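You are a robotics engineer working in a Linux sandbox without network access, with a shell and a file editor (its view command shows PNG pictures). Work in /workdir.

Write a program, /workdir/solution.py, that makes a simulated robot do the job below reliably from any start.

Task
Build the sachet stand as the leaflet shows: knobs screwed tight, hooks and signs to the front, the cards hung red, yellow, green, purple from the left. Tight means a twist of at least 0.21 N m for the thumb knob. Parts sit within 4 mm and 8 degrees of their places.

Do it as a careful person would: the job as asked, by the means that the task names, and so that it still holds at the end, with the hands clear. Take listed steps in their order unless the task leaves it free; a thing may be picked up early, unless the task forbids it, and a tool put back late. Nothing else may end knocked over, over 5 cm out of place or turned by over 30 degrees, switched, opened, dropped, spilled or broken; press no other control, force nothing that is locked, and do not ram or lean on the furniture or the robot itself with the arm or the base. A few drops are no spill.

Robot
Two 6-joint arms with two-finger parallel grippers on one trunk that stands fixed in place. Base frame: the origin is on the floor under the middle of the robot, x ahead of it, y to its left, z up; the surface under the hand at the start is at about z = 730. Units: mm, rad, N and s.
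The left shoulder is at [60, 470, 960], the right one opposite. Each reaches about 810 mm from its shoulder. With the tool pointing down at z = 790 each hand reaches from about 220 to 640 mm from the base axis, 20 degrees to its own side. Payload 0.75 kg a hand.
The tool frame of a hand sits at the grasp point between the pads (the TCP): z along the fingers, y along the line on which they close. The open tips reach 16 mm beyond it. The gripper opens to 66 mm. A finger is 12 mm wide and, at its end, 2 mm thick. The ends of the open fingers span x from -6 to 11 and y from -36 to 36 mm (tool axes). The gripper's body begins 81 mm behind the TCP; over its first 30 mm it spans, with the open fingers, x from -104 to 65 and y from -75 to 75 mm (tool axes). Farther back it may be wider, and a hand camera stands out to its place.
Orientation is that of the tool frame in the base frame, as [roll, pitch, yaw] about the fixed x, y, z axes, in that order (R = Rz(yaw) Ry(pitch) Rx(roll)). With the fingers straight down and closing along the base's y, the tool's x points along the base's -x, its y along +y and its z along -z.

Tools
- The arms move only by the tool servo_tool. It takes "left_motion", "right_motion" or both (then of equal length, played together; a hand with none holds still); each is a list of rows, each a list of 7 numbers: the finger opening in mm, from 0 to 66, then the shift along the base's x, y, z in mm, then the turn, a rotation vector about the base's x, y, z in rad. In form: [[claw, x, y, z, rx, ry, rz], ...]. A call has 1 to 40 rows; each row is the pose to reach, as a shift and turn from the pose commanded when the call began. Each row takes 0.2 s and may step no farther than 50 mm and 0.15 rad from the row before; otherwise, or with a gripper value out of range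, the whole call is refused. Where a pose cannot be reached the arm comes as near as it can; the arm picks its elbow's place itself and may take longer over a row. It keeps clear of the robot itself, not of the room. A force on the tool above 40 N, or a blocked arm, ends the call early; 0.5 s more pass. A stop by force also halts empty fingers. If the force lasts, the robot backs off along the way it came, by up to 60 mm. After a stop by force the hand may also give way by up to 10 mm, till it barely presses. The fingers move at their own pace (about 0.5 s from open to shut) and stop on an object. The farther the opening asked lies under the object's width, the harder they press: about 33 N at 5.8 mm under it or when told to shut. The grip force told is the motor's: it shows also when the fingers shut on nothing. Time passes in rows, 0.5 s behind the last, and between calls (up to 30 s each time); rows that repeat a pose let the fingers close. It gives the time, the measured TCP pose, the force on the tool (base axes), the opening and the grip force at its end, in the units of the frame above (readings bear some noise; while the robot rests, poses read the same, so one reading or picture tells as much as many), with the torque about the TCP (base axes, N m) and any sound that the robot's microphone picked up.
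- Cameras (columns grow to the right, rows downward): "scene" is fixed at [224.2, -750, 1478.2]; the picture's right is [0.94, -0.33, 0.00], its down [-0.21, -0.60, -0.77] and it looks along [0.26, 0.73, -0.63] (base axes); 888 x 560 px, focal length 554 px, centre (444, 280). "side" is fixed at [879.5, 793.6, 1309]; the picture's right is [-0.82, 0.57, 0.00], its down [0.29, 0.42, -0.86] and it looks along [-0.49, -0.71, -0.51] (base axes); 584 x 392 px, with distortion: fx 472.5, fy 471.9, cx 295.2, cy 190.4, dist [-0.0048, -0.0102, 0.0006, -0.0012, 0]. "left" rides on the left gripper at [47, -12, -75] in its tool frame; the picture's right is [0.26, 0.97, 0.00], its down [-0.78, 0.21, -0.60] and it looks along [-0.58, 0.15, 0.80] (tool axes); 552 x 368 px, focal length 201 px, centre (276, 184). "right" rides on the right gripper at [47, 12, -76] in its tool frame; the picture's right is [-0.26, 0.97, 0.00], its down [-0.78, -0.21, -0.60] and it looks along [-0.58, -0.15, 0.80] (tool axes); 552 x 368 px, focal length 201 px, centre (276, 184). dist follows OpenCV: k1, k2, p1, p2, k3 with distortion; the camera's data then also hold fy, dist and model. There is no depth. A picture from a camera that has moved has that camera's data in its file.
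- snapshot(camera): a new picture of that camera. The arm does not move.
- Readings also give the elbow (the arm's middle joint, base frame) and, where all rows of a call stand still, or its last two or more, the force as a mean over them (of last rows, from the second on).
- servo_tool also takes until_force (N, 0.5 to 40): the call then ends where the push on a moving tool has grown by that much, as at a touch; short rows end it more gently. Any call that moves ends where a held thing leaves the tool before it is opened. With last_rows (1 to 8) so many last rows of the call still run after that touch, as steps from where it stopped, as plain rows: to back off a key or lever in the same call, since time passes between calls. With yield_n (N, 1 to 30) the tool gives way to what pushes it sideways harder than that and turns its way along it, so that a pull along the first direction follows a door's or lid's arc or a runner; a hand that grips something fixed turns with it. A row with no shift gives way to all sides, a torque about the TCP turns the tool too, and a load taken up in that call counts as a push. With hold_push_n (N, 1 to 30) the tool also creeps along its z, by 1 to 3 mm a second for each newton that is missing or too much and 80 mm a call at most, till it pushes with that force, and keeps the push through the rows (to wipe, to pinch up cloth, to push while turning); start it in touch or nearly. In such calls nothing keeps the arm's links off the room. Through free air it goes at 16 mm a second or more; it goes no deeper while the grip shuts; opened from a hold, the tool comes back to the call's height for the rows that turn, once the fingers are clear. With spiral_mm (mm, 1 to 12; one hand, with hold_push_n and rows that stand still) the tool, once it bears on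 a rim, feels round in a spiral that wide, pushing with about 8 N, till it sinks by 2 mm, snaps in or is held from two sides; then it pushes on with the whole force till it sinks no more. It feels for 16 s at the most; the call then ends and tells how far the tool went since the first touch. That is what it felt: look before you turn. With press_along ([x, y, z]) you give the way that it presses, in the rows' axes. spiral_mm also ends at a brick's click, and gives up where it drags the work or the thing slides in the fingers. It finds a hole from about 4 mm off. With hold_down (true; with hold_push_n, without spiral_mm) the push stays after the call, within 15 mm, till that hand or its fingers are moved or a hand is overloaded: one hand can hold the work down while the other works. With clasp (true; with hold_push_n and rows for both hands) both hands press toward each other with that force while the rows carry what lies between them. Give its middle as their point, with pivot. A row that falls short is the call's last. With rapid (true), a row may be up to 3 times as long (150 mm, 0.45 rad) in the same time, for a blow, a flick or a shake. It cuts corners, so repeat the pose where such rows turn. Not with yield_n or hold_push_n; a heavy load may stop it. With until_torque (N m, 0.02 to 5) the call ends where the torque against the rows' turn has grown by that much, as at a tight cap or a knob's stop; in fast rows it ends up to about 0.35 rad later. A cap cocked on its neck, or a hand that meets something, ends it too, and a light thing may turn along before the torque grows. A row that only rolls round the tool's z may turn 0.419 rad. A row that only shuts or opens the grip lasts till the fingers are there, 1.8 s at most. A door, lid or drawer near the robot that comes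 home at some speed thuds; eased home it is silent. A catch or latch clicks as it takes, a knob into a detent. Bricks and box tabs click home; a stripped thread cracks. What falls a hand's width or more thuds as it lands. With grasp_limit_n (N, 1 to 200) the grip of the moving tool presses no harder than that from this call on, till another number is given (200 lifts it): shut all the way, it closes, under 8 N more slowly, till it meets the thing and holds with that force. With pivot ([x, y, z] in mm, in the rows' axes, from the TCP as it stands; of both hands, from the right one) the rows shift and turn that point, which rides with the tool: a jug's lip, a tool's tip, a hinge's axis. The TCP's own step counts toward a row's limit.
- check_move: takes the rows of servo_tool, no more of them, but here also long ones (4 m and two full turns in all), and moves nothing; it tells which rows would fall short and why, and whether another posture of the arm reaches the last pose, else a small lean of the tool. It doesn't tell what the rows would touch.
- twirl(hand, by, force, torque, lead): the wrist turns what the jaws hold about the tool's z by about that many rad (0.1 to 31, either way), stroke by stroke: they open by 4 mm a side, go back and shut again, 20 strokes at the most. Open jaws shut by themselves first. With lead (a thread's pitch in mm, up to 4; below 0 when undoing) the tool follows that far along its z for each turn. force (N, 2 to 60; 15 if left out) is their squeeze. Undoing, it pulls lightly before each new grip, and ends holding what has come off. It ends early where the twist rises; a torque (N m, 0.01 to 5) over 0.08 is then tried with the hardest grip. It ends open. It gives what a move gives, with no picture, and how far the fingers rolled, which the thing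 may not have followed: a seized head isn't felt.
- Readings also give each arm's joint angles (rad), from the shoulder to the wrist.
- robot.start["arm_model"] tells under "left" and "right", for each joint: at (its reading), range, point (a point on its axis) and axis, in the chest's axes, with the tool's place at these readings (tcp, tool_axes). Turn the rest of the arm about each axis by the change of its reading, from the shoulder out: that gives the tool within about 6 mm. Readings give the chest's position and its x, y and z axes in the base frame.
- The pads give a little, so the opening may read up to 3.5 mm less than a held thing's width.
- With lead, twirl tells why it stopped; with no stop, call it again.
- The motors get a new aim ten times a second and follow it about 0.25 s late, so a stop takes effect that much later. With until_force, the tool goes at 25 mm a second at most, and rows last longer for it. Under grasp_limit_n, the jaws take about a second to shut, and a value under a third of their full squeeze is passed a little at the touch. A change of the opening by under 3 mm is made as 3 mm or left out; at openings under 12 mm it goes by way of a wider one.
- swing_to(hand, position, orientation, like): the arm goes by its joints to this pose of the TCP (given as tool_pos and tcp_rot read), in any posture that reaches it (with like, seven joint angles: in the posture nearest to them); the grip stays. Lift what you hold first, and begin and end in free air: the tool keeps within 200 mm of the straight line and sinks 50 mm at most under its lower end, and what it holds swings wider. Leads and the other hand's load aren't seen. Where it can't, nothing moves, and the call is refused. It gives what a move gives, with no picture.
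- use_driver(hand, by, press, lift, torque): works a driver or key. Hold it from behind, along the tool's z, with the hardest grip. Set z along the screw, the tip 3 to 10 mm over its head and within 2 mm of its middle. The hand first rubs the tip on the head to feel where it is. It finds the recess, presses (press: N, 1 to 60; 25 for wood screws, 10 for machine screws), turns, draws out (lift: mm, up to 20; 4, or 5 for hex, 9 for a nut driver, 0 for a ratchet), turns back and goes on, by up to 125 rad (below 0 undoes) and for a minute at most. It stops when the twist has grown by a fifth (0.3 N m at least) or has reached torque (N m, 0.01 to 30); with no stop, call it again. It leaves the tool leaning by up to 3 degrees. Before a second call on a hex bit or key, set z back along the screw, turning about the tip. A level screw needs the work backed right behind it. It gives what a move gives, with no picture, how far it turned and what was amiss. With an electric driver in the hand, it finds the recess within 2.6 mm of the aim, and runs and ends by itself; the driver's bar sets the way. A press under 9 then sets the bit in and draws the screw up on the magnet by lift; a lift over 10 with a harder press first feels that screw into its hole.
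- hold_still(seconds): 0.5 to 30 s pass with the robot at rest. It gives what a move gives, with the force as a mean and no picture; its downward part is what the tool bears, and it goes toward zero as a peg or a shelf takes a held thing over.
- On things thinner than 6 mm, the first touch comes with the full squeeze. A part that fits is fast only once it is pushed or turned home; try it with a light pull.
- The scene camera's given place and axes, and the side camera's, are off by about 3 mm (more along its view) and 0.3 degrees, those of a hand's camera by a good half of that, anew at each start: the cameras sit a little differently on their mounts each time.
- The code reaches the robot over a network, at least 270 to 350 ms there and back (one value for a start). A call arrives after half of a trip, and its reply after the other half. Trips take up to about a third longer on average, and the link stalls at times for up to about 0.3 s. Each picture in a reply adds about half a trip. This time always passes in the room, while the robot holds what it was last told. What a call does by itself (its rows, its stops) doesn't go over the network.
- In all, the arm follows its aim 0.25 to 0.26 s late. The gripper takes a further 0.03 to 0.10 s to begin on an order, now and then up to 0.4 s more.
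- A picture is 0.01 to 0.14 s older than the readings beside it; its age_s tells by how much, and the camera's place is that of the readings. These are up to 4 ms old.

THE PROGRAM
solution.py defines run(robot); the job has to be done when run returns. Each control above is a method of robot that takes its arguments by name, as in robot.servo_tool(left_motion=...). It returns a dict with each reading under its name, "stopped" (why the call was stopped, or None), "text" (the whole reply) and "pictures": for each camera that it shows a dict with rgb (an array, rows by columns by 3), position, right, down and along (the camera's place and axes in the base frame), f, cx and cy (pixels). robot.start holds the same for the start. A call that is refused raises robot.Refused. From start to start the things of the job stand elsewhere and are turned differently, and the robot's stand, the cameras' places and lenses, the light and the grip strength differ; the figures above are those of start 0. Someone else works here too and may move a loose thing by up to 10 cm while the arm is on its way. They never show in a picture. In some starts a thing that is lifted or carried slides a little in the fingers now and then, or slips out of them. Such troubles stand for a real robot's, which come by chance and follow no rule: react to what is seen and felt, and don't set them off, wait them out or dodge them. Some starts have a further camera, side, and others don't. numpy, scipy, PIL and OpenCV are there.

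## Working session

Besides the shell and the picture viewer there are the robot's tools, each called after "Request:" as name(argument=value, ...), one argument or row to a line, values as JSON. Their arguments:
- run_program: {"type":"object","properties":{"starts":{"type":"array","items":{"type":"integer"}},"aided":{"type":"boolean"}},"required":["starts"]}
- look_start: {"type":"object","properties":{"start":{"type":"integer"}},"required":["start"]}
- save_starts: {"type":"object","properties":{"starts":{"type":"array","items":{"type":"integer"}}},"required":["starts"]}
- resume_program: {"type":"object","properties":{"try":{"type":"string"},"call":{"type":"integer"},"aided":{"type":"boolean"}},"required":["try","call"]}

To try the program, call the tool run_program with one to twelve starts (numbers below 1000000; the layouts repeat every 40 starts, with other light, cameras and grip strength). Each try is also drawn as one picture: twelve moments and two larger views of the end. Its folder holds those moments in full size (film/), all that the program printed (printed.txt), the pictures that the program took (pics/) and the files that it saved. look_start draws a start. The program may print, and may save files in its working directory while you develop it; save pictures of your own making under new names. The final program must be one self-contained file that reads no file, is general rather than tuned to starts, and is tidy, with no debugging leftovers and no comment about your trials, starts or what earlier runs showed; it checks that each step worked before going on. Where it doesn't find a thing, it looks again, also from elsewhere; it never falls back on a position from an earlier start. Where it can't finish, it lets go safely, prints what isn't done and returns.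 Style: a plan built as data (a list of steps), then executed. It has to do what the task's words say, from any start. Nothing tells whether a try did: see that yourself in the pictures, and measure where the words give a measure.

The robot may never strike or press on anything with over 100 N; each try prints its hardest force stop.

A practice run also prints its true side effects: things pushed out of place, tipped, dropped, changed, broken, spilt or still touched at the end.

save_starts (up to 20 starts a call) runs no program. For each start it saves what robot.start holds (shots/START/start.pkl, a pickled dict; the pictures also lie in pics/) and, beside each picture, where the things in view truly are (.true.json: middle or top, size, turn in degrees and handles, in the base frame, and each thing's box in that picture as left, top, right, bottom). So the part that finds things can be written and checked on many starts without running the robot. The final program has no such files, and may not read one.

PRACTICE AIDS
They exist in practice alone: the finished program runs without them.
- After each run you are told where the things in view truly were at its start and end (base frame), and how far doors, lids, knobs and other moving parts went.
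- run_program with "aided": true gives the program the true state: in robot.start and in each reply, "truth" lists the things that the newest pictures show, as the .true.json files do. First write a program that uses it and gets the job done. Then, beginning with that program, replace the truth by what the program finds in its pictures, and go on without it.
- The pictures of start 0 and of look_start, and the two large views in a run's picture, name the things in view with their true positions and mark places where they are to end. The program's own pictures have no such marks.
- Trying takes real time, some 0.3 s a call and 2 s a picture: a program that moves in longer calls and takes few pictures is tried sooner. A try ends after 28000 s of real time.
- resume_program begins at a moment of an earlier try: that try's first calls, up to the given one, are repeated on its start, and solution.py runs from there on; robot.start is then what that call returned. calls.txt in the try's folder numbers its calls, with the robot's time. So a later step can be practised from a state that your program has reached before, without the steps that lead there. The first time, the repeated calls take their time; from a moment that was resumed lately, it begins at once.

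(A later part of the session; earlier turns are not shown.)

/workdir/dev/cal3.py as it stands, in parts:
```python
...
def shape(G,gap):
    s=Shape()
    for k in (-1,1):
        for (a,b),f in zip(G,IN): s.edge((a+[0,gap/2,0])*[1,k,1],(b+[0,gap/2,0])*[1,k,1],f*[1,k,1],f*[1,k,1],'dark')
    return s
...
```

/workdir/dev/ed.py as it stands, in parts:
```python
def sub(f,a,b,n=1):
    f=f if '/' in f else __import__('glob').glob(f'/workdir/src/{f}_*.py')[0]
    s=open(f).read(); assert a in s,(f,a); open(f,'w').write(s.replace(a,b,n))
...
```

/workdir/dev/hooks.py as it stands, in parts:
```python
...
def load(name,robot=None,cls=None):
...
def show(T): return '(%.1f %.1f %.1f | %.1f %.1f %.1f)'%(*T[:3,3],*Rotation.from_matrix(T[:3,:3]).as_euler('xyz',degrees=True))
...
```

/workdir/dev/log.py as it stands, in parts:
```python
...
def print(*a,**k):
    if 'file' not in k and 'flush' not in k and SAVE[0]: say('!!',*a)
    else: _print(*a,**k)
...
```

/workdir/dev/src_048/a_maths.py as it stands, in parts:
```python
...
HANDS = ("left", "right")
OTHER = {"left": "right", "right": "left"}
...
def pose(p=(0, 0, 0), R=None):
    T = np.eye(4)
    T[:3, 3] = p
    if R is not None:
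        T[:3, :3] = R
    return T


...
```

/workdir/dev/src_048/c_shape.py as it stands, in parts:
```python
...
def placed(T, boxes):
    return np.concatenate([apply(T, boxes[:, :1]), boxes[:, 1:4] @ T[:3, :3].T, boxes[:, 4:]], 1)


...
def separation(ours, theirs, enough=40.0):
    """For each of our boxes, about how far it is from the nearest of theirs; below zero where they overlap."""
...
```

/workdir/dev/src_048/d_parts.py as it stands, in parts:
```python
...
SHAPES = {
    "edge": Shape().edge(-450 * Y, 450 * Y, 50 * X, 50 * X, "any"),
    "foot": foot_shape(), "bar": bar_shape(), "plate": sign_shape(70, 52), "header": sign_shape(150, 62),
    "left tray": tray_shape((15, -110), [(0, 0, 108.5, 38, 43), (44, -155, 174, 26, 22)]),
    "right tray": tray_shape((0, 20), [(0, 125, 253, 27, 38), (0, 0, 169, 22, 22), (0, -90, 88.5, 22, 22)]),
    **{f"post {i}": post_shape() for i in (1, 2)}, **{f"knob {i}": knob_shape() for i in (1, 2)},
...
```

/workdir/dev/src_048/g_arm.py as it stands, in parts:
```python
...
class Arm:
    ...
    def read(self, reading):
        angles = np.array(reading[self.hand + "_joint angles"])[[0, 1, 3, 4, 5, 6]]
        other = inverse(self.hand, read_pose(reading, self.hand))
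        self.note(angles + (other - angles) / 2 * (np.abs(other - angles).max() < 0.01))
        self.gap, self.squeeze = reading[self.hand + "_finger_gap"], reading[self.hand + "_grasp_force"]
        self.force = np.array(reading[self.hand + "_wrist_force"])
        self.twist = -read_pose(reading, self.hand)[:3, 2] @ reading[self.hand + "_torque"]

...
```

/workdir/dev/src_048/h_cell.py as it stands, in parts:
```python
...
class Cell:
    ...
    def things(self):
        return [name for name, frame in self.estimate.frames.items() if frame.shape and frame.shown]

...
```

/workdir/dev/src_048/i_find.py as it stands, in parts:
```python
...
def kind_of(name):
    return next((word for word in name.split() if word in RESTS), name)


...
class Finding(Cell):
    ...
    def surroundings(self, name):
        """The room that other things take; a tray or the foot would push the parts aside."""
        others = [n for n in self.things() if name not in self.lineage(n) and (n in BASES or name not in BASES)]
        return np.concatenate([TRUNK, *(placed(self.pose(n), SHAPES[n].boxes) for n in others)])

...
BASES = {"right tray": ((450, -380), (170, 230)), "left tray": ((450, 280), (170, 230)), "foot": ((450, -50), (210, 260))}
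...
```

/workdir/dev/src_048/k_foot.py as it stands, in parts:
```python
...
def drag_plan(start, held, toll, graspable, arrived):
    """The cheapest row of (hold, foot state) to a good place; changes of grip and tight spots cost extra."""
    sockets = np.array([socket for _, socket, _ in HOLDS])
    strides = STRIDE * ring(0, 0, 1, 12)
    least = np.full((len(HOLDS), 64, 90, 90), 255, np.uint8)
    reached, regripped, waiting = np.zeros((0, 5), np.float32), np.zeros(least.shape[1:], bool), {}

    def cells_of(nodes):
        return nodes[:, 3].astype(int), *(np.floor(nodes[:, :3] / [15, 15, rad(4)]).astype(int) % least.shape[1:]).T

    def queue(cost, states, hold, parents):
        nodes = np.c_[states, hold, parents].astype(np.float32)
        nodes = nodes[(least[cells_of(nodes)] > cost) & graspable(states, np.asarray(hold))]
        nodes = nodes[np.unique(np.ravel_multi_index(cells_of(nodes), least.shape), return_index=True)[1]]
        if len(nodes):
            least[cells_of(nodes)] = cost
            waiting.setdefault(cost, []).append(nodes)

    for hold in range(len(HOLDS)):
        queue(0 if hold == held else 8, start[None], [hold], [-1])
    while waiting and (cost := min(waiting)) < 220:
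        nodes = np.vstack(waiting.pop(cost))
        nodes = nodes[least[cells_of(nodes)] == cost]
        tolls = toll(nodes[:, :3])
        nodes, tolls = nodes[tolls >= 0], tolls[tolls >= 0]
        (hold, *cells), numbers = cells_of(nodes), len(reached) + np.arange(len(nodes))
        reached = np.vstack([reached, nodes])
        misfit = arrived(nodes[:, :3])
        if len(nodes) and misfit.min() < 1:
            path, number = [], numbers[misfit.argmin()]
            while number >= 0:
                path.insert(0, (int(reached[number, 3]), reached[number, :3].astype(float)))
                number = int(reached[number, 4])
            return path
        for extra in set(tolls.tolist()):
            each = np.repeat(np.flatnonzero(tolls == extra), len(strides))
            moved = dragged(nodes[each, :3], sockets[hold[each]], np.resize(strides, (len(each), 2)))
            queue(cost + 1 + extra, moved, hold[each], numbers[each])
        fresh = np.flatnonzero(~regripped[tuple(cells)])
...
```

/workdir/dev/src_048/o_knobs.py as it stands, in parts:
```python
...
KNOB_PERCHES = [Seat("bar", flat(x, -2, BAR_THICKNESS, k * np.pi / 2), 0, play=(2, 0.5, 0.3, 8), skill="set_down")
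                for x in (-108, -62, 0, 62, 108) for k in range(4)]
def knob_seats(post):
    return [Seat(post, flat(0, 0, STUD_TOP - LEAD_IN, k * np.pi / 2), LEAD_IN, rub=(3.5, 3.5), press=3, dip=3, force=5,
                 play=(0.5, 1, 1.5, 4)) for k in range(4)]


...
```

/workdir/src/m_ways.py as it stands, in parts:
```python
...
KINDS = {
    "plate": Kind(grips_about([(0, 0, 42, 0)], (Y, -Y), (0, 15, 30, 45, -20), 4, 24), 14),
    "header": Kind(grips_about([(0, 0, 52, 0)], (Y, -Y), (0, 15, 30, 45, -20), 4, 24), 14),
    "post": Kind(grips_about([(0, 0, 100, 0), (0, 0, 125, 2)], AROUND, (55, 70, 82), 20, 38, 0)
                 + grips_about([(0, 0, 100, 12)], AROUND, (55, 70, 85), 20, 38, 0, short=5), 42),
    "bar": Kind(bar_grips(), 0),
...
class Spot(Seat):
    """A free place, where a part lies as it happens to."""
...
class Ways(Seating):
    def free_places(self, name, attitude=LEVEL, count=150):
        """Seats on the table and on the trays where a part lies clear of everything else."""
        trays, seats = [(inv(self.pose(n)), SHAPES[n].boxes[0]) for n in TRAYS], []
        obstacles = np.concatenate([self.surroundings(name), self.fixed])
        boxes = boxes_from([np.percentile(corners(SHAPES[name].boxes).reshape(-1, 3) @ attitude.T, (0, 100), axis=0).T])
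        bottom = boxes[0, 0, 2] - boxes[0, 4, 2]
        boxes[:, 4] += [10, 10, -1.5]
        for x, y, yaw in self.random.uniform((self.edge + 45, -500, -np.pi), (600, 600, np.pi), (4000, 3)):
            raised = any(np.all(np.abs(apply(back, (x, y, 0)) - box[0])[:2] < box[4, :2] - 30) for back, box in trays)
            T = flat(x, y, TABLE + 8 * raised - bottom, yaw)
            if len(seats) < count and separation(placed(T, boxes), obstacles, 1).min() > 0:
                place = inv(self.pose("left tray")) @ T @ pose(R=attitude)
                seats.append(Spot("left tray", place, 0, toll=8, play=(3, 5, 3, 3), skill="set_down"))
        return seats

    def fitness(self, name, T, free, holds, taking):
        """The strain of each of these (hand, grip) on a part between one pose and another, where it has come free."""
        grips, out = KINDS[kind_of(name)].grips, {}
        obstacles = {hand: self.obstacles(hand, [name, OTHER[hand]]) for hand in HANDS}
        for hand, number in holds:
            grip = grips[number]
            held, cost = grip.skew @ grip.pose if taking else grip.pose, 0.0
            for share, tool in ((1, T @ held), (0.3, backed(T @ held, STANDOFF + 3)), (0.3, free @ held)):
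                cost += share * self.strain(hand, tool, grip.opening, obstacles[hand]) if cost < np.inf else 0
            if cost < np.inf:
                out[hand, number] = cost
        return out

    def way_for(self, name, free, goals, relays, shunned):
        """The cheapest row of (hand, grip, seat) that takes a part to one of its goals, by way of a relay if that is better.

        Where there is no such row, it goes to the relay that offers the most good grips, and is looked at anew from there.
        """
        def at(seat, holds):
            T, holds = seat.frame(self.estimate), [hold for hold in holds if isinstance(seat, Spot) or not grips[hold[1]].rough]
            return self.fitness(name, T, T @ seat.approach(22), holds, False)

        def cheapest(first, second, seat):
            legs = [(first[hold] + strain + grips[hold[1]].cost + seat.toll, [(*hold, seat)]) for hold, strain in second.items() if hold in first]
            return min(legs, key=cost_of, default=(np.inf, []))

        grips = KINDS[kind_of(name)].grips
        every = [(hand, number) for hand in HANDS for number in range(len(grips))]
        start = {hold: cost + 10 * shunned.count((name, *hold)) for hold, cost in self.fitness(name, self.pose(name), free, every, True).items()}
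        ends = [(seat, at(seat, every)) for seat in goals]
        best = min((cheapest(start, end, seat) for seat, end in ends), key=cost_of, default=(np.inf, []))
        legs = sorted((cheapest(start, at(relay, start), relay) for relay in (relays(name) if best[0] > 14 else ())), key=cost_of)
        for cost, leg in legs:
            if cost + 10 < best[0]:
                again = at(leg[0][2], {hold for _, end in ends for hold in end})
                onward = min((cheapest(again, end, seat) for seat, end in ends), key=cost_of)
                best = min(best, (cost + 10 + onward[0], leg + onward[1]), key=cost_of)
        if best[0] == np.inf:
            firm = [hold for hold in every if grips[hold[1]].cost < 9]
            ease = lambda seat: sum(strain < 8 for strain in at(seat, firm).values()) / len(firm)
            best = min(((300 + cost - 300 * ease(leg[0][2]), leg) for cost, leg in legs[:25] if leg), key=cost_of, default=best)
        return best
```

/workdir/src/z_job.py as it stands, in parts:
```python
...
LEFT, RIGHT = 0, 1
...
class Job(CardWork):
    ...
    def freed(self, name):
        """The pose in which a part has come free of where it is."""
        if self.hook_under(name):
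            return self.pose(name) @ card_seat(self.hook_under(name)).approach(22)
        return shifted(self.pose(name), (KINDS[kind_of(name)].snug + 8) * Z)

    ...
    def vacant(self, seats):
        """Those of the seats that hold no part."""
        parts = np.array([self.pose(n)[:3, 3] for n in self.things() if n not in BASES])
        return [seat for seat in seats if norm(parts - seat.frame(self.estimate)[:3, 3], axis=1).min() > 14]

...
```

```bash
cd /workdir; cat src/z_job.py
```

```text
# ---------------------------------------------------------------- the job

LEFT, RIGHT = 0, 1


@dataclass
class Errand:
    """A part on its way: the hand and the grip that carry it, and the seat that it goes to next."""
    name: str
    hand: str
    grip: int
    seat: Seat
    tries: int = 0
    delivered: bool = False


class Job(CardWork):
    def __init__(self, robot):
        super().__init__(robot)
        self.fitted, self.seats, self.shunned, self.errand = {}, {}, [], None

    def spare(self, kind):
        return [n for n in self.things() if kind_of(n) == kind and n not in self.fitted.values()]

    def unsettle(self):
        """Whatever was touched may have given way a little; the frame sways in its sockets and the hooks rock in their holes."""
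        for name, seat in self.seats.items():
            if kind_of(name) == "hook":
                self.presume(name, seat)
        for name in BASES:
            self.estimate.loosen(name, spread(0.5, 0, 0, 0.15))
        if "bar" in self.fitted:
            self.estimate.loosen("bar", spread(1.5, 0.1, 0.1, 0.3))
            for side in (LEFT, RIGHT):
                self.estimate.loosen(self.fitted["post", side], spread(0, 0.4, 0, 0), pose(POST_LENGTH * Z))

    def hook_under(self, name):
        parent = self.estimate.frames[name].parent
        return parent if parent and kind_of(parent) == "hook" else None

    def freed(self, name):
        """The pose in which a part has come free of where it is."""
        if self.hook_under(name):
            return self.pose(name) @ card_seat(self.hook_under(name)).approach(22)
        return shifted(self.pose(name), (KINDS[kind_of(name)].snug + 8) * Z)

    def pick_up(self, names, goals, relays):
        """Takes the part that has the easiest way."""
        ways = {n: self.way_for(n, self.freed(n), goals, relays, self.shunned) for n in ([self.errand.name] if self.errand else names)}
        name = min(ways, key=lambda n: ways[n][0])
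        if ways[name][0] == np.inf:
            raise Trouble(f"no hand can take the {name} to its place")
        (hand, number, seat), kind, hook = ways[name][1][0], KINDS[kind_of(name)], self.hook_under(name)
        self.errand = Errand(name, hand, number, seat)
        self.shunned.append((name, hand, number))
        self.park(OTHER[hand])
        self.unsettle()
        home = Seat(self.estimate.frames[name].parent, self.estimate.frames[name].base, kind.snug)
        self.take(hand, name, kind.grips[number])
        try:
            self.unhang(hand, hook) if hook else self.lift(hand, kind.snug, 25)
        except Stuck:
            self.let_go(hand, home)
            raise
        if name == "bar":
            self.watch(hand, [], ("scene", "side"))

    def handiest(self, hand, seats):
        """The seat that suits the arm best with the part as it is held, if any does."""
        arm, obstacles = self.arms[hand], self.obstacles(hand, [OTHER[hand]])
        strains = [seat.toll + sum(self.strain(hand, self.tool_for(hand, seat.frame(self.estimate) @ seat.approach(height)), arm.gap + 16, obstacles)
                       for height in (10, 24)) for seat in seats]
        return seats[int(np.argmin(strains))] if min(strains, default=np.inf) < np.inf else None

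    def bring(self, role, names, goals, relays):
        """Takes one of these parts to one of the goals. It goes on from wherever an earlier attempt left the part.

        A part that will not go into its seat is left somewhere else, to be taken with another grip.
        """
        if ("post", RIGHT) not in self.fitted and norm(self.foot_state()[:2] - self.station[:2]) > 25:
            self.bring_foot()
        for _ in range(6):
            if len(self.free_hands()) == 2:
                if self.errand and self.errand.delivered and self.still_seated(self.errand.name, self.errand.seat):
                    return self.tick_off(role)
                self.pick_up(names, goals, relays)
            errand = self.errand
            errand.tries += 1
            if errand.tries > 2 - self.turned_in(errand.hand):
                elsewhere = [seat for seat in relays(errand.name) + goals if not seat.shares(errand.seat)]
                errand.seat, errand.tries = self.handiest(errand.hand, elsewhere) or errand.seat, 1
                self.shunned += [(errand.name, errand.hand, errand.grip)] * 2
                self.park(OTHER[errand.hand])
            self.unsettle()
            getattr(self, errand.seat.skill)(errand.hand, errand.seat)
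            errand.delivered = any(map(errand.seat.shares, goals))
            self.let_go(errand.hand, errand.seat)
            if errand.delivered:
                return self.tick_off(role)
        raise Trouble(f"the {self.errand.name} does not get to its place")

    def still_seated(self, name, seat):
        """Takes another look at a part that did not seem to sit in its seat; only clear evidence counts against it."""
        if self.refound != name:
            self.refind(name)
        found, evidence, sits = self.estimate.save(), self.borne_out(name, self.views), self.sits(name, seat)
        self.presume(name, seat)
        if sits or self.borne_out(name, self.views) > max(evidence - 1.5, 0.6 * evidence):
            return True
        self.estimate.restore(found)
        return False

    def tick_off(self, role):
        name, seat = self.errand.name, self.errand.seat
        self.fitted[role], self.seats[name], self.errand, self.shunned, self.misses = name, seat, None, [], 0

    def vacant(self, seats):
        """Those of the seats that hold no part."""
        parts = np.array([self.pose(n)[:3, 3] for n in self.things() if n not in BASES])
        return [seat for seat in seats if norm(parts - seat.frame(self.estimate)[:3, 3], axis=1).min() > 14]

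    def fit_sign(self, name):
        goals = [SIGN_SEATS[name]]
        self.bring(name, [name], goals, lambda name: self.vacant(rack_seats(goals, SIGN_RACKS[name], 14)))

    def fit_post(self, side):
        goals = socket_seats(side)
        self.bring(("post", side), self.spare("post"), goals, lambda name: self.vacant(socket_seats(LEFT) * side + rack_seats(goals, POST_RACK, 35)))

    def fit_bar(self):
        self.bring("bar", ["bar"], [stud_seat(SOCKETS[RIGHT][0])], self.free_places)
        for side in (LEFT, RIGHT):
            post = self.fitted["post", side]
            R = self.estimate.relative(post, "bar")[:3, :3]
            self.estimate.put(post, "bar", pose((SOCKETS[side][0], 0, 0), R) @ pose(-POST_LENGTH * Z), np.zeros(6))
            self.estimate.loosen(post, spread(0.4, 0.8, 0.2, 1.5), pose(POST_LENGTH * Z))

    def fit_knob(self, side):
        self.bring(("knob", side), self.spare("knob"), knob_seats(self.fitted["post", side]), lambda name: self.vacant(KNOB_PERCHES))

    def tighten(self, side):
        self.unsettle()
        self.screw(self.fitted["knob", side])

    def fit_hook(self, number):
        *holes, goal = [hole_seat("bar", x, HOOK_Y, BAR_THICKNESS) for x in HOOK_HOLES[:number + 1]]
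        holes += [hole_seat("left tray", *guess.base[:3, 3]) for guess in HOOK_RACK]
        self.bring(("hook", number), self.spare("hook"), [goal], lambda name: self.vacant(holes) + self.side_places(name))

    def side_places(self, name):
        """Other places for a hook that lies on its side."""
        rise = self.pose(name)[2, 0]
        return self.free_places(name, Ry(-np.sign(rise) * np.pi / 2)) if abs(rise) > 0.7 else []

    def fit_card(self, number):
        goal, *hooks = [card_seat(self.fitted["hook", n]) for n in range(number, 4)]
        self.bring(("card", number), [COLOURS[number] + " card"], [goal], lambda name: self.vacant(hooks))

    def inspect(self):
        """Looks the stand over for parts that have left their seats."""
        self.unsettle()
        self.look_afresh()
        middle = apply(self.pose("bar"), (0, -20, -40))
        self.view(middle, 300, [self.view(middle, 300, (), HANDS, X - Z)], HANDS, X - Z)
        loose = {name: seat for name, seat in self.seats.items() if kind_of(name) in ("plate", "hook", "card", "header")}
        for name, seat in loose.items():
            self.presume(name, seat)
        for name in [name for name in loose if self.borne_out(name, self.views) < 0]:
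            if not self.still_seated(name, loose[name]):
                raise Trouble(f"the {name} has left its place")

    def clear_hands(self):
        for hand in HANDS:
            self.park(hand)

    def withdraw(self, hand):
        """Takes the strain off a hand and draws it back from whatever it is near."""
        arm = self.arms[hand]
        self.rest(hand)
        if not arm.held and arm.opening == 0:
            self.fingers(hand, float(np.clip(arm.gap + 16, 20, 66)))
        for _ in range(3 if arm.held == "bar" else 1):
            if self.clearance(hand, [arm.q], self.obstacles(hand))[0] > 12:
                return
            if not arm.held:
                self.slide(hand, within_reach(hand, backed(arm.true_pose(), 40), 600))
            elif kind_of(arm.held) == "card":
                self.slide(hand, shifted(arm.true_pose(), -45 * self.pose(arm.held)[:3, 1]))
            else:
                self.lift(hand, KINDS[kind_of(arm.held)].snug)

    def recover(self, trouble):
        for hand in HANDS:
            self.withdraw(hand)
        self.witness = ()
        for name in set(BASES) & set(self.things()):
            self.estimate.loosen(name, NUDGE)
        self.look_afresh()
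        if isinstance(trouble, Lost):
            self.refind(trouble.name)

    def put_aside(self, hand):
        """Sets the held part down on the free place that suits the arm best."""
        name = self.arms[hand].held
        seat = self.handiest(hand, self.free_places(name))
        if seat:
            self.set_down(hand, seat)
            self.fingers(hand, min(self.arms[hand].gap + 16, 66))
            self.release(hand, None)
            self.back_off(hand, name)

    def stand_down(self):
        """Lets go and takes the hands clear, as far as that can be done."""
        for action, hand in product((self.withdraw, self.put_aside, self.park), HANDS):
            if action != self.put_aside or self.arms[hand].held:
                with suppress(Trouble, self.robot.Refused):
                    action(hand)

    def carry_out(self, step):
        """Tries a step until it has worked; tells whether it has."""
        trouble = None
        for _ in range(step.attempts):
            try:
                if trouble:
                    self.recover(trouble)
                self.roll_call(self.snap("scene"))
                step.action(self, *step.arguments)
                return True
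            except (Trouble, self.robot.Refused) as error:
                trouble = error
                print(f"{step.title}: {error}")
        return False


@dataclass
class Step:
    title: str
    action: callable
    arguments: tuple = ()
    attempts: int = 12


SIDES = {"right": RIGHT, "left": LEFT}
PLAN = [
    Step("find the trays and the foot", Job.find_bases),
    Step("find the parts on the right tray", Job.survey_right_tray),
    Step("find the parts on the left tray", Job.survey_left_tray),
    Step("bring the foot within reach", Job.bring_foot),
    Step("put the price plate into its holder", Job.fit_sign, ("plate",)),
    *(Step(f"stand the {word} post in its socket", Job.fit_post, (side,)) for word, side in SIDES.items()),
    Step("lay the cross bar on the posts", Job.fit_bar),
    *(step for word, side in SIDES.items() for step in (Step(f"set the {word} knob on its stud", Job.fit_knob, (side,)),
                                                        Step(f"screw the {word} knob tight", Job.tighten, (side,)))),
    *(Step(f"put a hook into hole {number + 1}", Job.fit_hook, (number,)) for number in (3, 2, 1, 0)),
    *(Step(f"hang the {colour} card", Job.fit_card, (number,)) for number, colour in enumerate(COLOURS)),
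    Step("put the header into the bar's slot", Job.fit_sign, ("header",)),
    Step("see that all parts have kept their places", Job.inspect, attempts=2),
    Step("take the hands clear", Job.clear_hands)]


def run(robot):
    job, steps = Job(robot), list(PLAN)
    while steps and job.carry_out(steps[0]):
        steps.pop(0)
    if steps:
        job.stand_down()
        print("Not done:", "; ".join(step.title for step in steps))
    else:
        print("The stand is built.")
```

```bash
cd /workdir; cat /tmp/k84.py; cat dev/core.py; cat dev/dryall.py; cat dev/ed.py
```

```text
exec(open('/workdir/dev/core.py').read())
c=load('/workdir/runs/048_start84/s09.pkl')
name='knob 2'; T=c.pose(name); print(show(T), c.estimate.frames[name].parent, show(c.pose('left tray')))
g=KINDS['knob'].grips
for hand in HANDS:
    arm=c.arms[hand]; ob=c.obstacles(hand,[name,OTHER[hand]])
    for i,grip in enumerate(g):
        q=arm.solve(T@grip.pose)
        if joint_room(q)>-0.2 and q[2]>0.1:
            room=separation(arm.boxes(q,46),ob); room[:len(SLACK)]+=SLACK
            F=c.freed(name)
            print(hand,i,int(angle_between(grip.pose[:3,2],-Z)),'jr %.2f q2 %.2f room %.1f (%d)'%(joint_room(q),q[2],room.min(),room.argmin()),[round(c.strain(hand,U,46,ob),1) for U in (T@grip.pose,backed(T@grip.pose,30),F@grip.pose)])
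print(c.fixed[:,[0,4]].round())
import glob as _g
exec(compile(''.join(open(f).read() for f in sorted(_g.glob('/workdir/src/[a-z]_*.py')))+'\n'+open('/workdir/dev/hooks.py').read(),'core','exec'))
SAVE[0]=False
def grid(ims,cols,out):
    h=max(i.shape[0] for i in ims); w=max(i.shape[1] for i in ims); M=np.zeros((-(-len(ims)//cols)*h,cols*w,3),np.uint8)
    for k,i in enumerate(ims): M[k//cols*h:k//cols*h+i.shape[0],k%cols*w:k%cols*w+i.shape[1]]=i
    cv2.imwrite(out,M)
def label(im,t): cv2.putText(im,t,(3,14),0,0.5,(0,255,255),1); return im
def rundir(n): return _g.glob('/workdir/runs/%03d_*'%n)[0]
def replay(n,tag):
    d=rundir(n); c=load(_g.glob(f'{d}/o/{tag}*.pkl')[0]); x=c.extra
    f=_g.glob(f"{d}/pics/{x['call']:03d}_{x['camera']}.png")[0]
    data=dict(x['data'],rgb=cv2.imread(f)[:,:,::-1].copy())
    return c,c.picture(x['camera'],data),x['names']
def picfile(d,call):
    calls=[int(l.split()[0]) for l in open(f'{d}/calls.txt') if 'snapshot' in l]
    fs=sorted((f for f in _g.glob(f'{d}/pics/*.png') if not os.path.basename(f).startswith('000')),key=lambda f:int(os.path.basename(f).split('_')[0]))
    return fs[len(fs)-len(calls)+calls.index(call)]
def rgb_of(d,x): return cv2.imread(picfile(d,x['call']))[:,:,::-1].copy()
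exec(open('/workdir/dev/dry.py').read())
import sys,time
WIT='-w' in sys.argv; VERB[0]='-vv' in sys.argv
class D2(Dry):
    def verify(s,*a): return []
    def inspect(s): pass
    def urge(s,hand,path,*a): s.follow(hand,path if s.arms[hand].held else path[:-1])
    def watch(s,*a,**k): return []
    def hang(s,hand,seat):
        s.travel(hand,s.on_wire(hand,seat.on,WIRE[2,1]-28)); s.call_witness(hand,seat); s.slide(hand,s.on_wire(hand,seat.on,HANG_Y,1.5))
    def roll_call(s,*a): pass
    def snap(s,camera): return s.picture(camera,s.robot.start['pictures'][camera])
    def call_witness(s,hand,seat):
        if WIT: t=time.time(); Dry.call_witness(s,hand,seat); s.note.append('w%.1f'%(time.time()-t) if s.witness else 'NOW')
    def settle(s,*a,**k): return 0
    def fingers(s,hand,opening,**k):
        a=s.arms[hand]; a.opening=opening; a.gap=opening if opening else (KINDS[kind_of(s.errand.name)].grips[s.errand.grip].width if s.errand else 31); return a.gap
    def insert(s,hand,seat):
        s.travel(hand,s.tool_for(hand,seat.frame(s.estimate)@seat.approach(20))); s.call_witness(hand,seat); s.slide(hand,s.tool_for(hand,seat.frame(s.estimate)))
    lay_bar=insert
    def lift(s,hand,snug,beyond=12): s.slide(hand,shifted(s.arms[hand].true_pose(),max(snug-3.5,0.1)*Z)); Dry.lift(s,hand,3.5*(snug>0),beyond)
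    def screw(s,name):
        h=s.straddle(name); s.slide(h,backed(s.arms[h].true_pose(),45)); s.note.append('screw'+h[0].upper())
    def pick_up(s,names,goals,relays):
        Dry.pick_up(s,names,goals,relays); e=s.errand; g=KINDS[kind_of(e.name)].grips[s.shunned[-1][2]].pose
        s.note.append('%s%s%d%s(%.0f)'%(short(e.name)[:3],e.hand[0].upper(),angle_between(g[:3,2],-Z),'*'*(KINDS[kind_of(e.name)].grips[s.shunned[-1][2]].cost>9)+'^'*(e.seat.on=='left tray'),min(s.costs))); s.costs=[]
    def way_for(s,*a,**k):
        r=Dry.way_for(s,*a,**k); s.costs.append(r[0]); return r
def true_loose(c):
    E=c.estimate; L=c.pose('left tray')
    for k in ('plate','header'): pass
def go(n,first=3):
    c=dry(n,D2); c.note=[]; c.costs=[]; t=time.time(); fails=[]
    for st_ in PLAN[first:-2]:
        try: st_.action(c,*st_.arguments)
        except Trouble as e:
            fails.append(f'{st_.title}: {e}'); 
            er=c.errand; c.errand=None
            for h,a in c.arms.items():
                if a.held: c.release(h,None)
                a.q=a.solve(leaning((260,-400*SIDE[h],1060)))
            if st_.action==Job.fit_bar:
                c.estimate.put('bar','foot',pose((0,30,208)),np.zeros(6)); c.fitted['bar']='bar'
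            elif st_.action not in (Job.fit_sign,Job.fit_card,Job.tighten): break
        if st_.action==Job.bring_foot: c.note.append('foot(%.0f,%.0f,%.0f)'%(*c.foot_state()[:2],deg(c.foot_state()[2])))
    print(n,'%.0fs'%(time.time()-t),' '.join(c.note) if '-v' in sys.argv else c.note[0],'FAIL' if fails else '',fails or '',flush=True); return c
if __name__=='__main__':
    for n in [int(a) for a in sys.argv[1:] if a.isdigit()]: go(n)
def sub(f,a,b,n=1):
    f=f if '/' in f else __import__('glob').glob(f'/workdir/src/{f}_*.py')[0]
    s=open(f).read(); assert a in s,(f,a); open(f,'w').write(s.replace(a,b,n))
def cut(f,a,b,new):
    f=f if '/' in f else __import__('glob').glob(f'/workdir/src/{f}_*.py')[0]
    s=open(f).read(); i=s.index(a); j=s.index(b,i) if b else len(s); open(f,'w').write(s[:i]+new+s[j:])
```

```bash
cd /workdir; cat > /tmp/k84b.py <<'E'
exec(open('/workdir/dev/core.py').read())
import time
c=load('/workdir/runs/048_start84/s09.pkl')
name='knob 2'; T=c.pose(name); print(show(T), c.estimate.frames[name].parent, show(c.pose('left tray')))
t=time.time()
r=c.way_for(name,c.freed(name),knob_seats(c.fitted['post',LEFT]),lambda n:c.vacant(KNOB_PERCHES),[])
print(time.time()-t,r[0],[(h,n,s.on,s.place[:3,3]) for h,n,s in r[1]])
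g=KINDS['knob'].grips
every=[(h,n) for h in HANDS for n in range(len(g))]
print(c.fitness(name,T,c.freed(name),every,True))
E
python3 /tmp/k84b.py; python3 /tmp/k84.py | head -50
```

```text
(598.5 71.7 738.1 | -0.1 -0.1 25.4) left tray (589.0 172.2 730.1 | 0.1 -0.0 -87.6)
0.499286413192749 56.99356917313218 [('left', 69, 'post 2', array([  0.,   0., 221.]))]
{('left', 69): np.float64(36.95356917313218)}
(598.5 71.7 738.1 | -0.1 -0.1 25.4) left tray (589.0 172.2 730.1 | 0.1 -0.0 -87.6)
left 5 22 jr -0.19 q2 0.18 room 4.1 (5) [inf, inf, inf]
left 6 38 jr 0.12 q2 0.91 room -7.5 (8) [inf, np.float64(2.9), inf]
left 12 22 jr -0.07 q2 0.42 room 1.8 (7) [inf, np.float64(23.3), inf]
left 13 38 jr 0.16 q2 1.01 room -4.1 (8) [inf, np.float64(0.9), inf]
left 30 32 jr 0.08 q2 0.80 room -1.0 (3) [inf, np.float64(6.8), np.float64(15.2)]
left 31 45 jr 0.15 q2 1.05 room -11.2 (3) [inf, inf, inf]
left 32 58 jr 0.14 q2 1.17 room -25.7 (12) [inf, inf, inf]
left 36 18 jr -0.19 q2 0.17 room -1.7 (2) [inf, inf, inf]
left 37 32 jr 0.13 q2 0.90 room -2.2 (2) [inf, np.float64(2.5), inf]
left 38 45 jr 0.20 q2 1.15 room -7.0 (12) [inf, inf, inf]
left 39 58 jr 0.19 q2 1.29 room -25.7 (12) [inf, inf, inf]
left 61 22 jr -0.19 q2 0.18 room 4.1 (5) [inf, inf, inf]
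left 62 38 jr 0.12 q2 0.91 room -7.5 (8) [inf, np.float64(2.9), inf]
left 68 22 jr -0.07 q2 0.42 room 1.8 (7) [inf, np.float64(23.3), inf]
left 69 38 jr 0.16 q2 1.01 room -4.1 (8) [inf, np.float64(0.9), inf]
left 86 32 jr 0.08 q2 0.80 room -1.0 (3) [inf, np.float64(6.8), np.float64(15.2)]
left 87 45 jr 0.15 q2 1.05 room -11.2 (3) [inf, inf, inf]
left 88 58 jr 0.14 q2 1.17 room -25.7 (12) [inf, inf, inf]
left 92 18 jr -0.19 q2 0.17 room -1.7 (2) [inf, inf, inf]
left 93 32 jr 0.13 q2 0.90 room -2.2 (2) [inf, np.float64(2.5), inf]
left 94 45 jr 0.20 q2 1.15 room -7.0 (12) [inf, inf, inf]
left 95 58 jr 0.19 q2 1.29 room -25.7 (12) [inf, inf, inf]
[[[  675.     0.   700.]
  [  525.  1500.    30.]]

 [[  955.  -174.   875.]
  [  245.   280.   145.]]

 [[ 1020.     0.  1115.]
  [  180.  1500.   385.]]

 [[  748. -1117.   830.]
  [  452.   383.   100.]]

 [[  748.  1025.   915.]
  [  452.   475.   185.]]]
```

```bash
cd /workdir; for s in 75 76 77 80 83 84; do echo "-- $s"; grep -a "^.*== " runs/048_start$s/log.txt | sed -e 's/.*== //' | awk '{printf "%s:%s ", $1, $NF} END{print ""}'; done; grep -a "== " runs/048_start75/log.txt | head -5; cat dev/log.py | head -120
```

```text
-- 75
0:123 1:288 2:312 3:319 4:468 5:468 6:468 7:468 8:468 9:490 10:541 11:541 12:541 13:541 14:541 15:541 16:541 17:541 18:541 19:541 20:541 21:541 22:549 
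-- 76
0:123 1:296 2:301 3:302 4:548 5:548 6:548 7:548 8:548 9:548 10:548 11:548 12:548 13:548 14:548 15:548 16:548 17:548 18:548 19:548 20:548 21:548 22:548 
-- 77
0:123 1:287 2:314 3:322 
-- 80
0:122 1:287 2:316 3:327 4:471 5:471 6:471 7:471 8:471 9:471 10:471 11:486 12:486 13:486 14:486 15:490 16:490 17:490 18:490 19:490 20:490 21:490 22:490 
-- 83
0:122 1:280 2:311 3:319 4:501 5:501 6:501 7:501 8:501 9:501 10:501 11:501 12:501 13:501 14:501 15:501 16:501 17:501 18:501 19:501 20:501 21:501 22:501 
-- 84
0:122 1:281 2:287 3:290 4:443 5:443 6:443 7:443 8:443 9:582 10:582 
[0 0] == 0 find the trays and the foot rss 123
[15 36] == 1 find the parts on the right tray rss 288
[19 46] == 2 find the parts on the left tray rss 312
[25 61] == 3 bring the foot within reach rss 319
[286 580] == 4 put the price plate into its holder rss 468
# ======== dev logging for the whole job
from itertools import groupby
def trace(name,after):
    f=getattr(Job,name)
    def g(s,*a,**k):
        r=f(s,*a,**k); after(s,r,*a,**k); return r
    setattr(Job,name,g)
def st(c,h,t):
    a=c.arms[h]; say(t,show(a.true_pose()),'gap %.1f sq %.0f'%(a.gap,a.squeeze),'F',a.force.round())
def table(c,edge):
    trays=np.array([corners(placed(c.pose(n),SHAPES[n].boxes[:1]))[0] for n in ('left tray','right tray')]); back,middle=trays[...,0].max(),trays[...,1].mean(); c.edge=edge
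    c.fixed=np.concatenate([TABLE_TOP,boxes_from([((back+40,1200),(middle-280,middle+280),(TABLE,1020)),((back+170,1200),(-1500,1500),(TABLE,1500)),((edge,1200),(-1500,trays[...,1].min()-70),(TABLE,930)),((edge,1200),(trays[...,1].max()+260,1500),(TABLE,1100))])])
fl=lambda v:' '.join('%.1f'%x for x in v)
def sstate(c,h,seat):
    name=c.arms[h].held; C=c.estimate.doubt(name,seat.on,seat.corner)
    return '[%s | %s] sd %s Fz %.0f'%(fl(c.offset(name,seat)-seat.depth*Z),fl(deg(rotvec((inv(seat.frame(c.estimate))@c.pose(name))[:3,:3]))),fl(np.sqrt(np.diag(C)[:3])),c.arms[h].force[2])
KEYS={'post':'square post','hook':'display hook','knob':'thumb knob','bar':'cross bar','plate':'sachet price plate','header':'spice header','foot':'sachet stand foot','red':'chilli sachet card','yellow':'turmeric sachet card','green':'mint sachet card','purple':'masala sachet card'}
def truth_of(c,name):
    key=KEYS.get(name.split()[0])
    if key not in TRUTH: return ''
    m=apply(c.pose(name),middle_of(name)); t=min(TRUTH[key],key=lambda t:norm(np.array(t['centre'])-m))
    return 'est %s y%.0f t%.0f truth d%s y%d t%d'%(m.round(),deg(yaw_of(c.pose(name))),angle_between(c.pose(name)[:3,2],Z),(np.array(t['centre'])-m).round(1),t['yaw'],t['tilt'])
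trace('plan_drag',lambda c,p,*a: say('foot',show(c.pose('foot')),p and [(k,len(list(v))-1) for k,v in groupby(x[0] for x in p)]))
trace('pull',lambda c,r,hand,socket,grip,states: st(c,hand,'pulled %.0f'%r))
for nm in ('hover','feel_in','push_home'): trace(nm,lambda c,r,h,seat,*a,nm=nm,**k: say(nm,sstate(c,h,seat)))
def wit_(c,r,h,seat):
    if not c.witness: return say('NO WITNESS')
    p=apply(c.pose(c.arms[h].held),seat.corner); d=p-c.pose(OTHER[h])[:3,3]; e=p-c.pose(h)[:3,3]
    say('  witness far %.0f tilt %.0f toward %.0f vs own %.0f closing %.0f'%(norm(d),angle_between(d,-Z),deg(np.arctan2(d[1],d[0])),angle_between(d,e),angle_between(d,c.arms[h].true_pose()[:3,1])))
trace('call_witness',wit_)
def wat_(c,r,h,marks,*a,**k):
    n=c.arms[h].held; T=c.estimate.relative(n,h+' tool')@pose(middle_of(n)); ref='bar' if 'bar' in c.fitted else 'foot'
    say('  held',n,'in tool',fl(T[:3,3]),'| ev %.1f'%r,truth_of(c,n)[4:].split('] ',1)[-1],'| ref',truth_of(c,ref).split('truth')[-1])
trace('watch',wat_)
trace('take',lambda c,r,h,name,*a,**k: st(c,h,'took '+name))
trace('lift',lambda c,r,h,*a,**k: st(c,h,'lifted'))
trace('hang',lambda c,r,h,seat: say('hung',sstate(c,h,seat)))
trace('threaded',lambda c,r,h,hook: say('  threaded %.1f'%r))
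trace('is_home',lambda c,r,name,seat: say('  home',r,fl(c.offset(name,seat)),'tilt %.1f'%angle_between(c.pose(name)[:3,2],Z)))
trace('unhang',lambda c,r,h,hook: say('  unhung'))
trace('way_for',lambda c,r,name,*a,**k: say('  way',name,round(r[0],1),r[1] and [(h,n,int(angle_between(KINDS[kind_of(name)].grips[n].pose[:3,2],-Z)),s.on,int(s.place[0,3])) for h,n,s in r[1]]))
trace('let_go',lambda c,r,h,seat,*a: say('seated',c.errand.name,fl(c.offset(c.errand.name,seat)),truth_of(c,c.errand.name)))
trace('roll',lambda c,r,h,ang,**k: say('  roll %.0f q6 %.0f twist %.2f'%(deg(ang),deg(c.arms[h].q[5]),c.arms[h].twist)))
trace('refind',lambda c,r,name: say('REFOUND',name,c.estimate.frames[name].parent,truth_of(c,name)))
trace('survey_left_tray',lambda c,r: [say('  found',n,c.estimate.frames[n].parent,truth_of(c,n)) for n in c.things() if 'tray' not in n]+[say('edge %.0f'%c.edge)])
_ev=Job.evidence; _sus=Job.suspect; _ver=Job.verify; _dec=Job.decide; _judge=Job.judge; LAST={}
def ev_(s,*a):
    LAST['ev']=r=_ev(s,*a); return r
def sus_(s,picture,name,*a):
    T=s.pose(name); r=_sus(s,picture,name,*a)
    if r: say('SHIFTED',name,fl((s.pose(name)-T)[:3,3]))
    return r
def ver_(s,hand,name,*a):
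    LAST['ev']=0
    T=s.pose(name)
    try: return _ver(s,hand,name,*a)
    finally: say('  verify',name,'%.1f'%LAST.get('ev',0),'moved',fl(difference(T,s.pose(name))[0]),truth_of(s,name))
def judge_(s,*a):
    v=_judge(s,*a); LAST.setdefault('J',[]).append(v); return v
def dec_(s,name,*a):
    LAST['J']=J=[]; r=_dec(s,name,*a); J.sort(key=lambda v:-v.sum()); say('  decide',name,r[1],len(J),*[v.round(1) for v in J[:2]]); return r
Job.evidence,Job.suspect,Job.verify,Job.decide,Job.judge=ev_,sus_,ver_,dec_,judge_
_print=print
def print(*a,**k):
    if 'file' not in k and 'flush' not in k and SAVE[0]: say('!!',*a)
    else: _print(*a,**k)
def go_on(c,first,last=99):
    import traceback
    steps=list(PLAN[first:last])
    while steps:
        c.step=step=steps[0]; i=PLAN.index(step); say('==',i,step.title,'rss %.0f'%(__import__('resource').getrusage(0).ru_maxrss/1024))
        try: ok=c.carry_out(step)
        except TimeoutError: say('CAPPED'); _print('capped at',i,step.title); return
        except Exception: say('CRASH',traceback.format_exc()[-900:]); ok=False
        if not ok: _print('failed at',i,step.title); c.stand_down(); return
        steps.pop(0)
        dump(c,'s%02d.pkl'%i)
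    _print('done; cpu %.0f'%time.process_time())
_bo=Job.borne_out
def bo_(s,name,pics):
    LAST['ev']=r=_bo(s,name,pics)
    if getattr(s,'step',None) and s.step.action==Job.inspect: say('  inspect',name,'%.1f'%r,truth_of(s,name).split('truth')[-1])
    return r
Job.borne_out=bo_
def resume(robot,run,start,tag):
    import glob
    d='/workdir/runs/%03d_start%d'%(run,start)
    return load((glob.glob(f'{d}/{tag}.pkl')+sorted(glob.glob(f'{d}/o/{tag}_*.pkl')))[0],Spy(robot))
def run(robot):
    go_on(Job(Spy(robot)),0)
```

```bash
cd /workdir; cat > /tmp/e1.py <<'E'
exec(open('/workdir/dev/ed.py').read())
sub('k','''        nodes = np.vstack(waiting.pop(cost))
        nodes = nodes[least[cells_of(nodes)] == cost]
''','''        nodes, rest = np.split(np.vstack(waiting.pop(cost)), [6000])
        if len(rest):
            waiting[cost] = [rest]
        nodes = nodes[least[cells_of(nodes)] == cost]
''')
sub('k','''np.zeros((0, 5), np.float32), np.zeros(least.shape[1:], bool), {}''','''[], np.zeros(least.shape[1:], bool), {}''')
sub('k','''len(reached) + np.arange(len(nodes))
        reached = np.vstack([reached, nodes])
''','''sum(map(len, reached)) + np.arange(len(nodes))
        reached.append(nodes)
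''')
sub('k','''            path, number = [], numbers[misfit.argmin()]
''','''            path, number, reached = [], numbers[misfit.argmin()], np.vstack(reached)
''')
sub('m','''                seats.append(Spot("left tray", place, 0, toll=8, play=(3, 5, 3, 3), skill="set_down"))
''','''                toll = 8 if separation(placed(T, roomy), parts, 1).min() > 0 else 26
                seats.append(Spot("left tray", place, 0, toll=toll, play=(3, 5, 3, 3), skill="set_down"))
''')
sub('m','''        boxes[:, 4] += [10, 10, -1.5]
''','''        roomy = boxes.copy()
        boxes[:, 4] += [10, 10, -1.5]
        roomy[:, 4] += 32
''')
sub('m','''        obstacles = np.concatenate([self.surroundings(name), self.fixed])
''','''        obstacles = np.concatenate([self.surroundings(name), self.fixed])
        parts = np.concatenate([placed(self.pose(n), SHAPES[n].boxes) for n in self.things() if n not in (name, *BASES)])
''')
sub('m','''    def fitness(self, name, T, free, holds, taking):
        """The strain of each of these (hand, grip) on a part between one pose and another, where it has come free."""
        grips, out = KINDS[kind_of(name)].grips, {}
        obstacles = {hand: self.obstacles(hand, [name, OTHER[hand]]) for hand in HANDS}
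''','''    def fitness(self, name, T, free, holds, taking, leeway=0):
        """The strain of each of these (hand, grip) on a part between one pose and another, where it has come free."""
        grips, out = KINDS[kind_of(name)].grips, {}
        obstacles = {hand: self.obstacles(hand, [name, OTHER[hand]]) for hand in HANDS}
        for boxes in obstacles.values():
            boxes[:, 4] -= leeway
''')
sub('m','''        start = {hold: cost + 10 * shunned.count((name, *hold)) for hold, cost in self.fitness(name, self.pose(name), free, every, True).items()}
''','''        start = self.first_holds(name, free, every, shunned)
''')
sub('m','''    def way_for(self''','''    def first_holds(self, name, free, holds, shunned):
        """What it costs to take a part as it lies. Only for want of better ones do holds count that graze other things."""
        costs = {}
        for leeway in (0, 3, 6):
            if min(costs.values(), default=np.inf) > 14 * leeway + 10:
                for hold, strain in self.fitness(name, self.pose(name), free, holds, True, leeway).items():
                    costs.setdefault(hold, strain + 14 * leeway + 10 * shunned.count((name, *hold)))
        return costs

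    def way_for(self''')
E
python3 /tmp/e1.py; python3 /tmp/k84b.py; cat dev/dry.py | head -60
```

```text
(598.5 71.7 738.1 | -0.1 -0.1 25.4) left tray (589.0 172.2 730.1 | 0.1 -0.0 -87.6)
0.5813910961151123 56.99356917313218 [('left', 69, 'post 2', array([  0.,   0., 221.]))]
{('left', 69): np.float64(36.95356917313218)}
# kinematic dry run: no physics, no pictures
exec(open('/workdir/dev/core.py').read()); exec(open('/workdir/dev/log.py').read())
lay=pickle.load(open('/workdir/dev/layouts.pkl','rb'))
class R:
    class Refused(Exception): pass
VERB=[False]; _say=say
def say(*a):
    if VERB[0]: _say(*a)
class Dry(Job):
    def call(s,control,**k): return {'stopped':None,'text':''}
    def follow(s,hand,path,free=True,**k):
        a=s.arms[hand]; s.rows+=len(path)+6; a.q=np.array(path[-1]); a.load=gravity_load(hand,a.q); a.command=forward(hand,a.q)
    urge=lambda s,hand,path,*a: s.follow(hand,path)
    def send(s,*a,**k): return None
    def regain_step(s,hand): s.arms[hand].in_step=True
    def fingers(s,hand,opening,**k):
        a=s.arms[hand]; a.opening=opening; a.gap=opening if opening else 31; return a.gap
    def park_(s): pass
    def look(s,camera,names,*a,**k): return Fit(None,None,0,dict.fromkeys(names,1.0),dict.fromkeys(names,100))
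def dry(n,cls=None):
    r=R(); r.start=pickle.load(open(f'/workdir/shots/{n}/start.pkl','rb')); TRUTH.clear(); TRUTH.update(lay[n]['T']); c=(cls or Dry)(r); c.rows=0
    from_truth(c); c.unsurveyed=set()
    front=min(corners(placed(c.pose(n),SHAPES[n].boxes[:1]))[0,:,0].min() for n in ('left tray','right tray')); table(c,min(front-25,292))
    return c
```

```bash
cd /workdir/dev; (for n in 4 23; do /usr/bin/time -f "%M kB" python3 dryall.py -v $n; done > /tmp/d1.txt 2>&1 &) ; for n in 30 37 35; do /usr/bin/time -f "%M kB" python3 dryall.py -v $n; done 2>&1; sleep 5; cat /tmp/d1.txt
```

```text
bash: line 458: /usr/bin/time: No such file or directory
bash: line 458: /usr/bin/time: No such file or directory
bash: line 458: /usr/bin/time: No such file or directory
bash: line 458: /usr/bin/time: No such file or directory
bash: line 458: /usr/bin/time: No such file or directory
```

```bash
cd /workdir/dev; sed -i "s/print(n,'%.0fs'%(time.time()-t),/print(n,'%.0fs'%(time.time()-t),'rss %.0f'%(__import__('resource').getrusage(0).ru_maxrss\/1024),/" dryall.py; (for n in 4 23 12; do python3 dryall.py -v $n; done > /tmp/d1.txt 2>&1 &) ; for n in 30 37 35; do python3 dryall.py -v $n; done 2>&1; sleep 15; cat /tmp/d1.txt
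```

```text
30 37s rss 140 foot(352,-3,-91) plaR0(0) p2L55(1) p1L55(0) barL24(3) k2L0(15) k2R45(4) screwR k1L18(3) screwL h3L30(20) h3R42(5) h1L42(7) h2L42(5) h4L0(2) redR32(4) yelR20(4) greR32(4) purR0(0) heaR30(2)  
37 57s rss 140 foot(371,-9,-85) plaR0(0) p2L70(3) p1L70(4) barL0^(24) barL24(5) k2L0(15) k2R45(4) screwR k1L18(5) screwL h1L42(20) h1R42(5) h2L42(18) h3L42(5) h4L0(10) redR32(5) yelR20(4) greR20(3) purR0(0) heaR30(3)  
35 50s rss 140 foot(356,-45,-91) plaR0(0) p1L70(11) p2L55(0) barL44*(14) k2L18(15) k2R32(3) screwR k1L32(24) screwL h1L42(19) h1R30(4) h2L42(19) h2R30(4) h3L42(5) h4L0^(14) h4L15(4) redR32(7) yelR20(10) greR32(8) purR0(6) heaR15(2)  
4 135s rss 141 foot(351,-198,-89) plaR0(0) p1L55(10) p1R55(0) p2L55(0) barL0*^(105) barR24(22) k2L32(25) k2R0(0) screwR k1L38(26) screwR h4R42(22) h3L15^(35) h3R42(22) h2L15^(35) h2R42(22) h1L15^(35) h1R42(22) redR0(0) yelR20(3) greR0(0) purR0(3) heaR0(0)  
```

```bash
cd /workdir; cat /tmp/d1.txt; ps aux | grep -c "dryall"; grep -n "first_holds\|leeway\|roomy" src/m_ways.py; grep -n "6000" src/k_foot.py
```

```text
4 135s rss 141 foot(351,-198,-89) plaR0(0) p1L55(10) p1R55(0) p2L55(0) barL0*^(105) barR24(22) k2L32(25) k2R0(0) screwR k1L38(26) screwR h4R42(22) h3L15^(35) h3R42(22) h2L15^(35) h2R42(22) h1L15^(35) h1R42(22) redR0(0) yelR20(3) greR0(0) purR0(3) heaR0(0)  
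23 61s rss 140 foot(357,-75,-92) plaR0(0) p1L70(12) p1R55(0) p2L70(2) barL44*(23) k2L22(19) k2R32(3) screwR k1L32(8) screwL h4L30(20) h4R42(5) h1L42(20) h1R42(5) h2L42(11) h3L42(5) redR32(11) yelR0(11) greR32(12) purR0(11) heaR15(1)  
12 29s rss 140 foot(337,-59,-89) plaR0(0) p1L70(11) p2L55(0) barL34(5) k2L18(14) k2R18(1) screwR k1L18(3) screwL h2L42(19) h2R15(3) h3L42(19) h3R15(3) h4L42(6) h1L42(5) redR20(3) yelR0(0) greR0(0) purR0(0) heaR15(1)  
1
100:        roomy = boxes.copy()
102:        roomy[:, 4] += 32
108:                toll = 8 if separation(placed(T, roomy), parts, 1).min() > 0 else 26
112:    def fitness(self, name, T, free, holds, taking, leeway=0):
117:            boxes[:, 4] -= leeway
127:    def first_holds(self, name, free, holds, shunned):
130:        for leeway in (0, 3, 6):
131:            if min(costs.values(), default=np.inf) > 14 * leeway + 10:
132:                for hold, strain in self.fitness(name, self.pose(name), free, holds, True, leeway).items():
133:                    costs.setdefault(hold, strain + 14 * leeway + 10 * shunned.count((name, *hold)))
151:        start = self.first_holds(name, free, every, shunned)
60:        nodes, rest = np.split(np.vstack(waiting.pop(cost)), [6000])
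```

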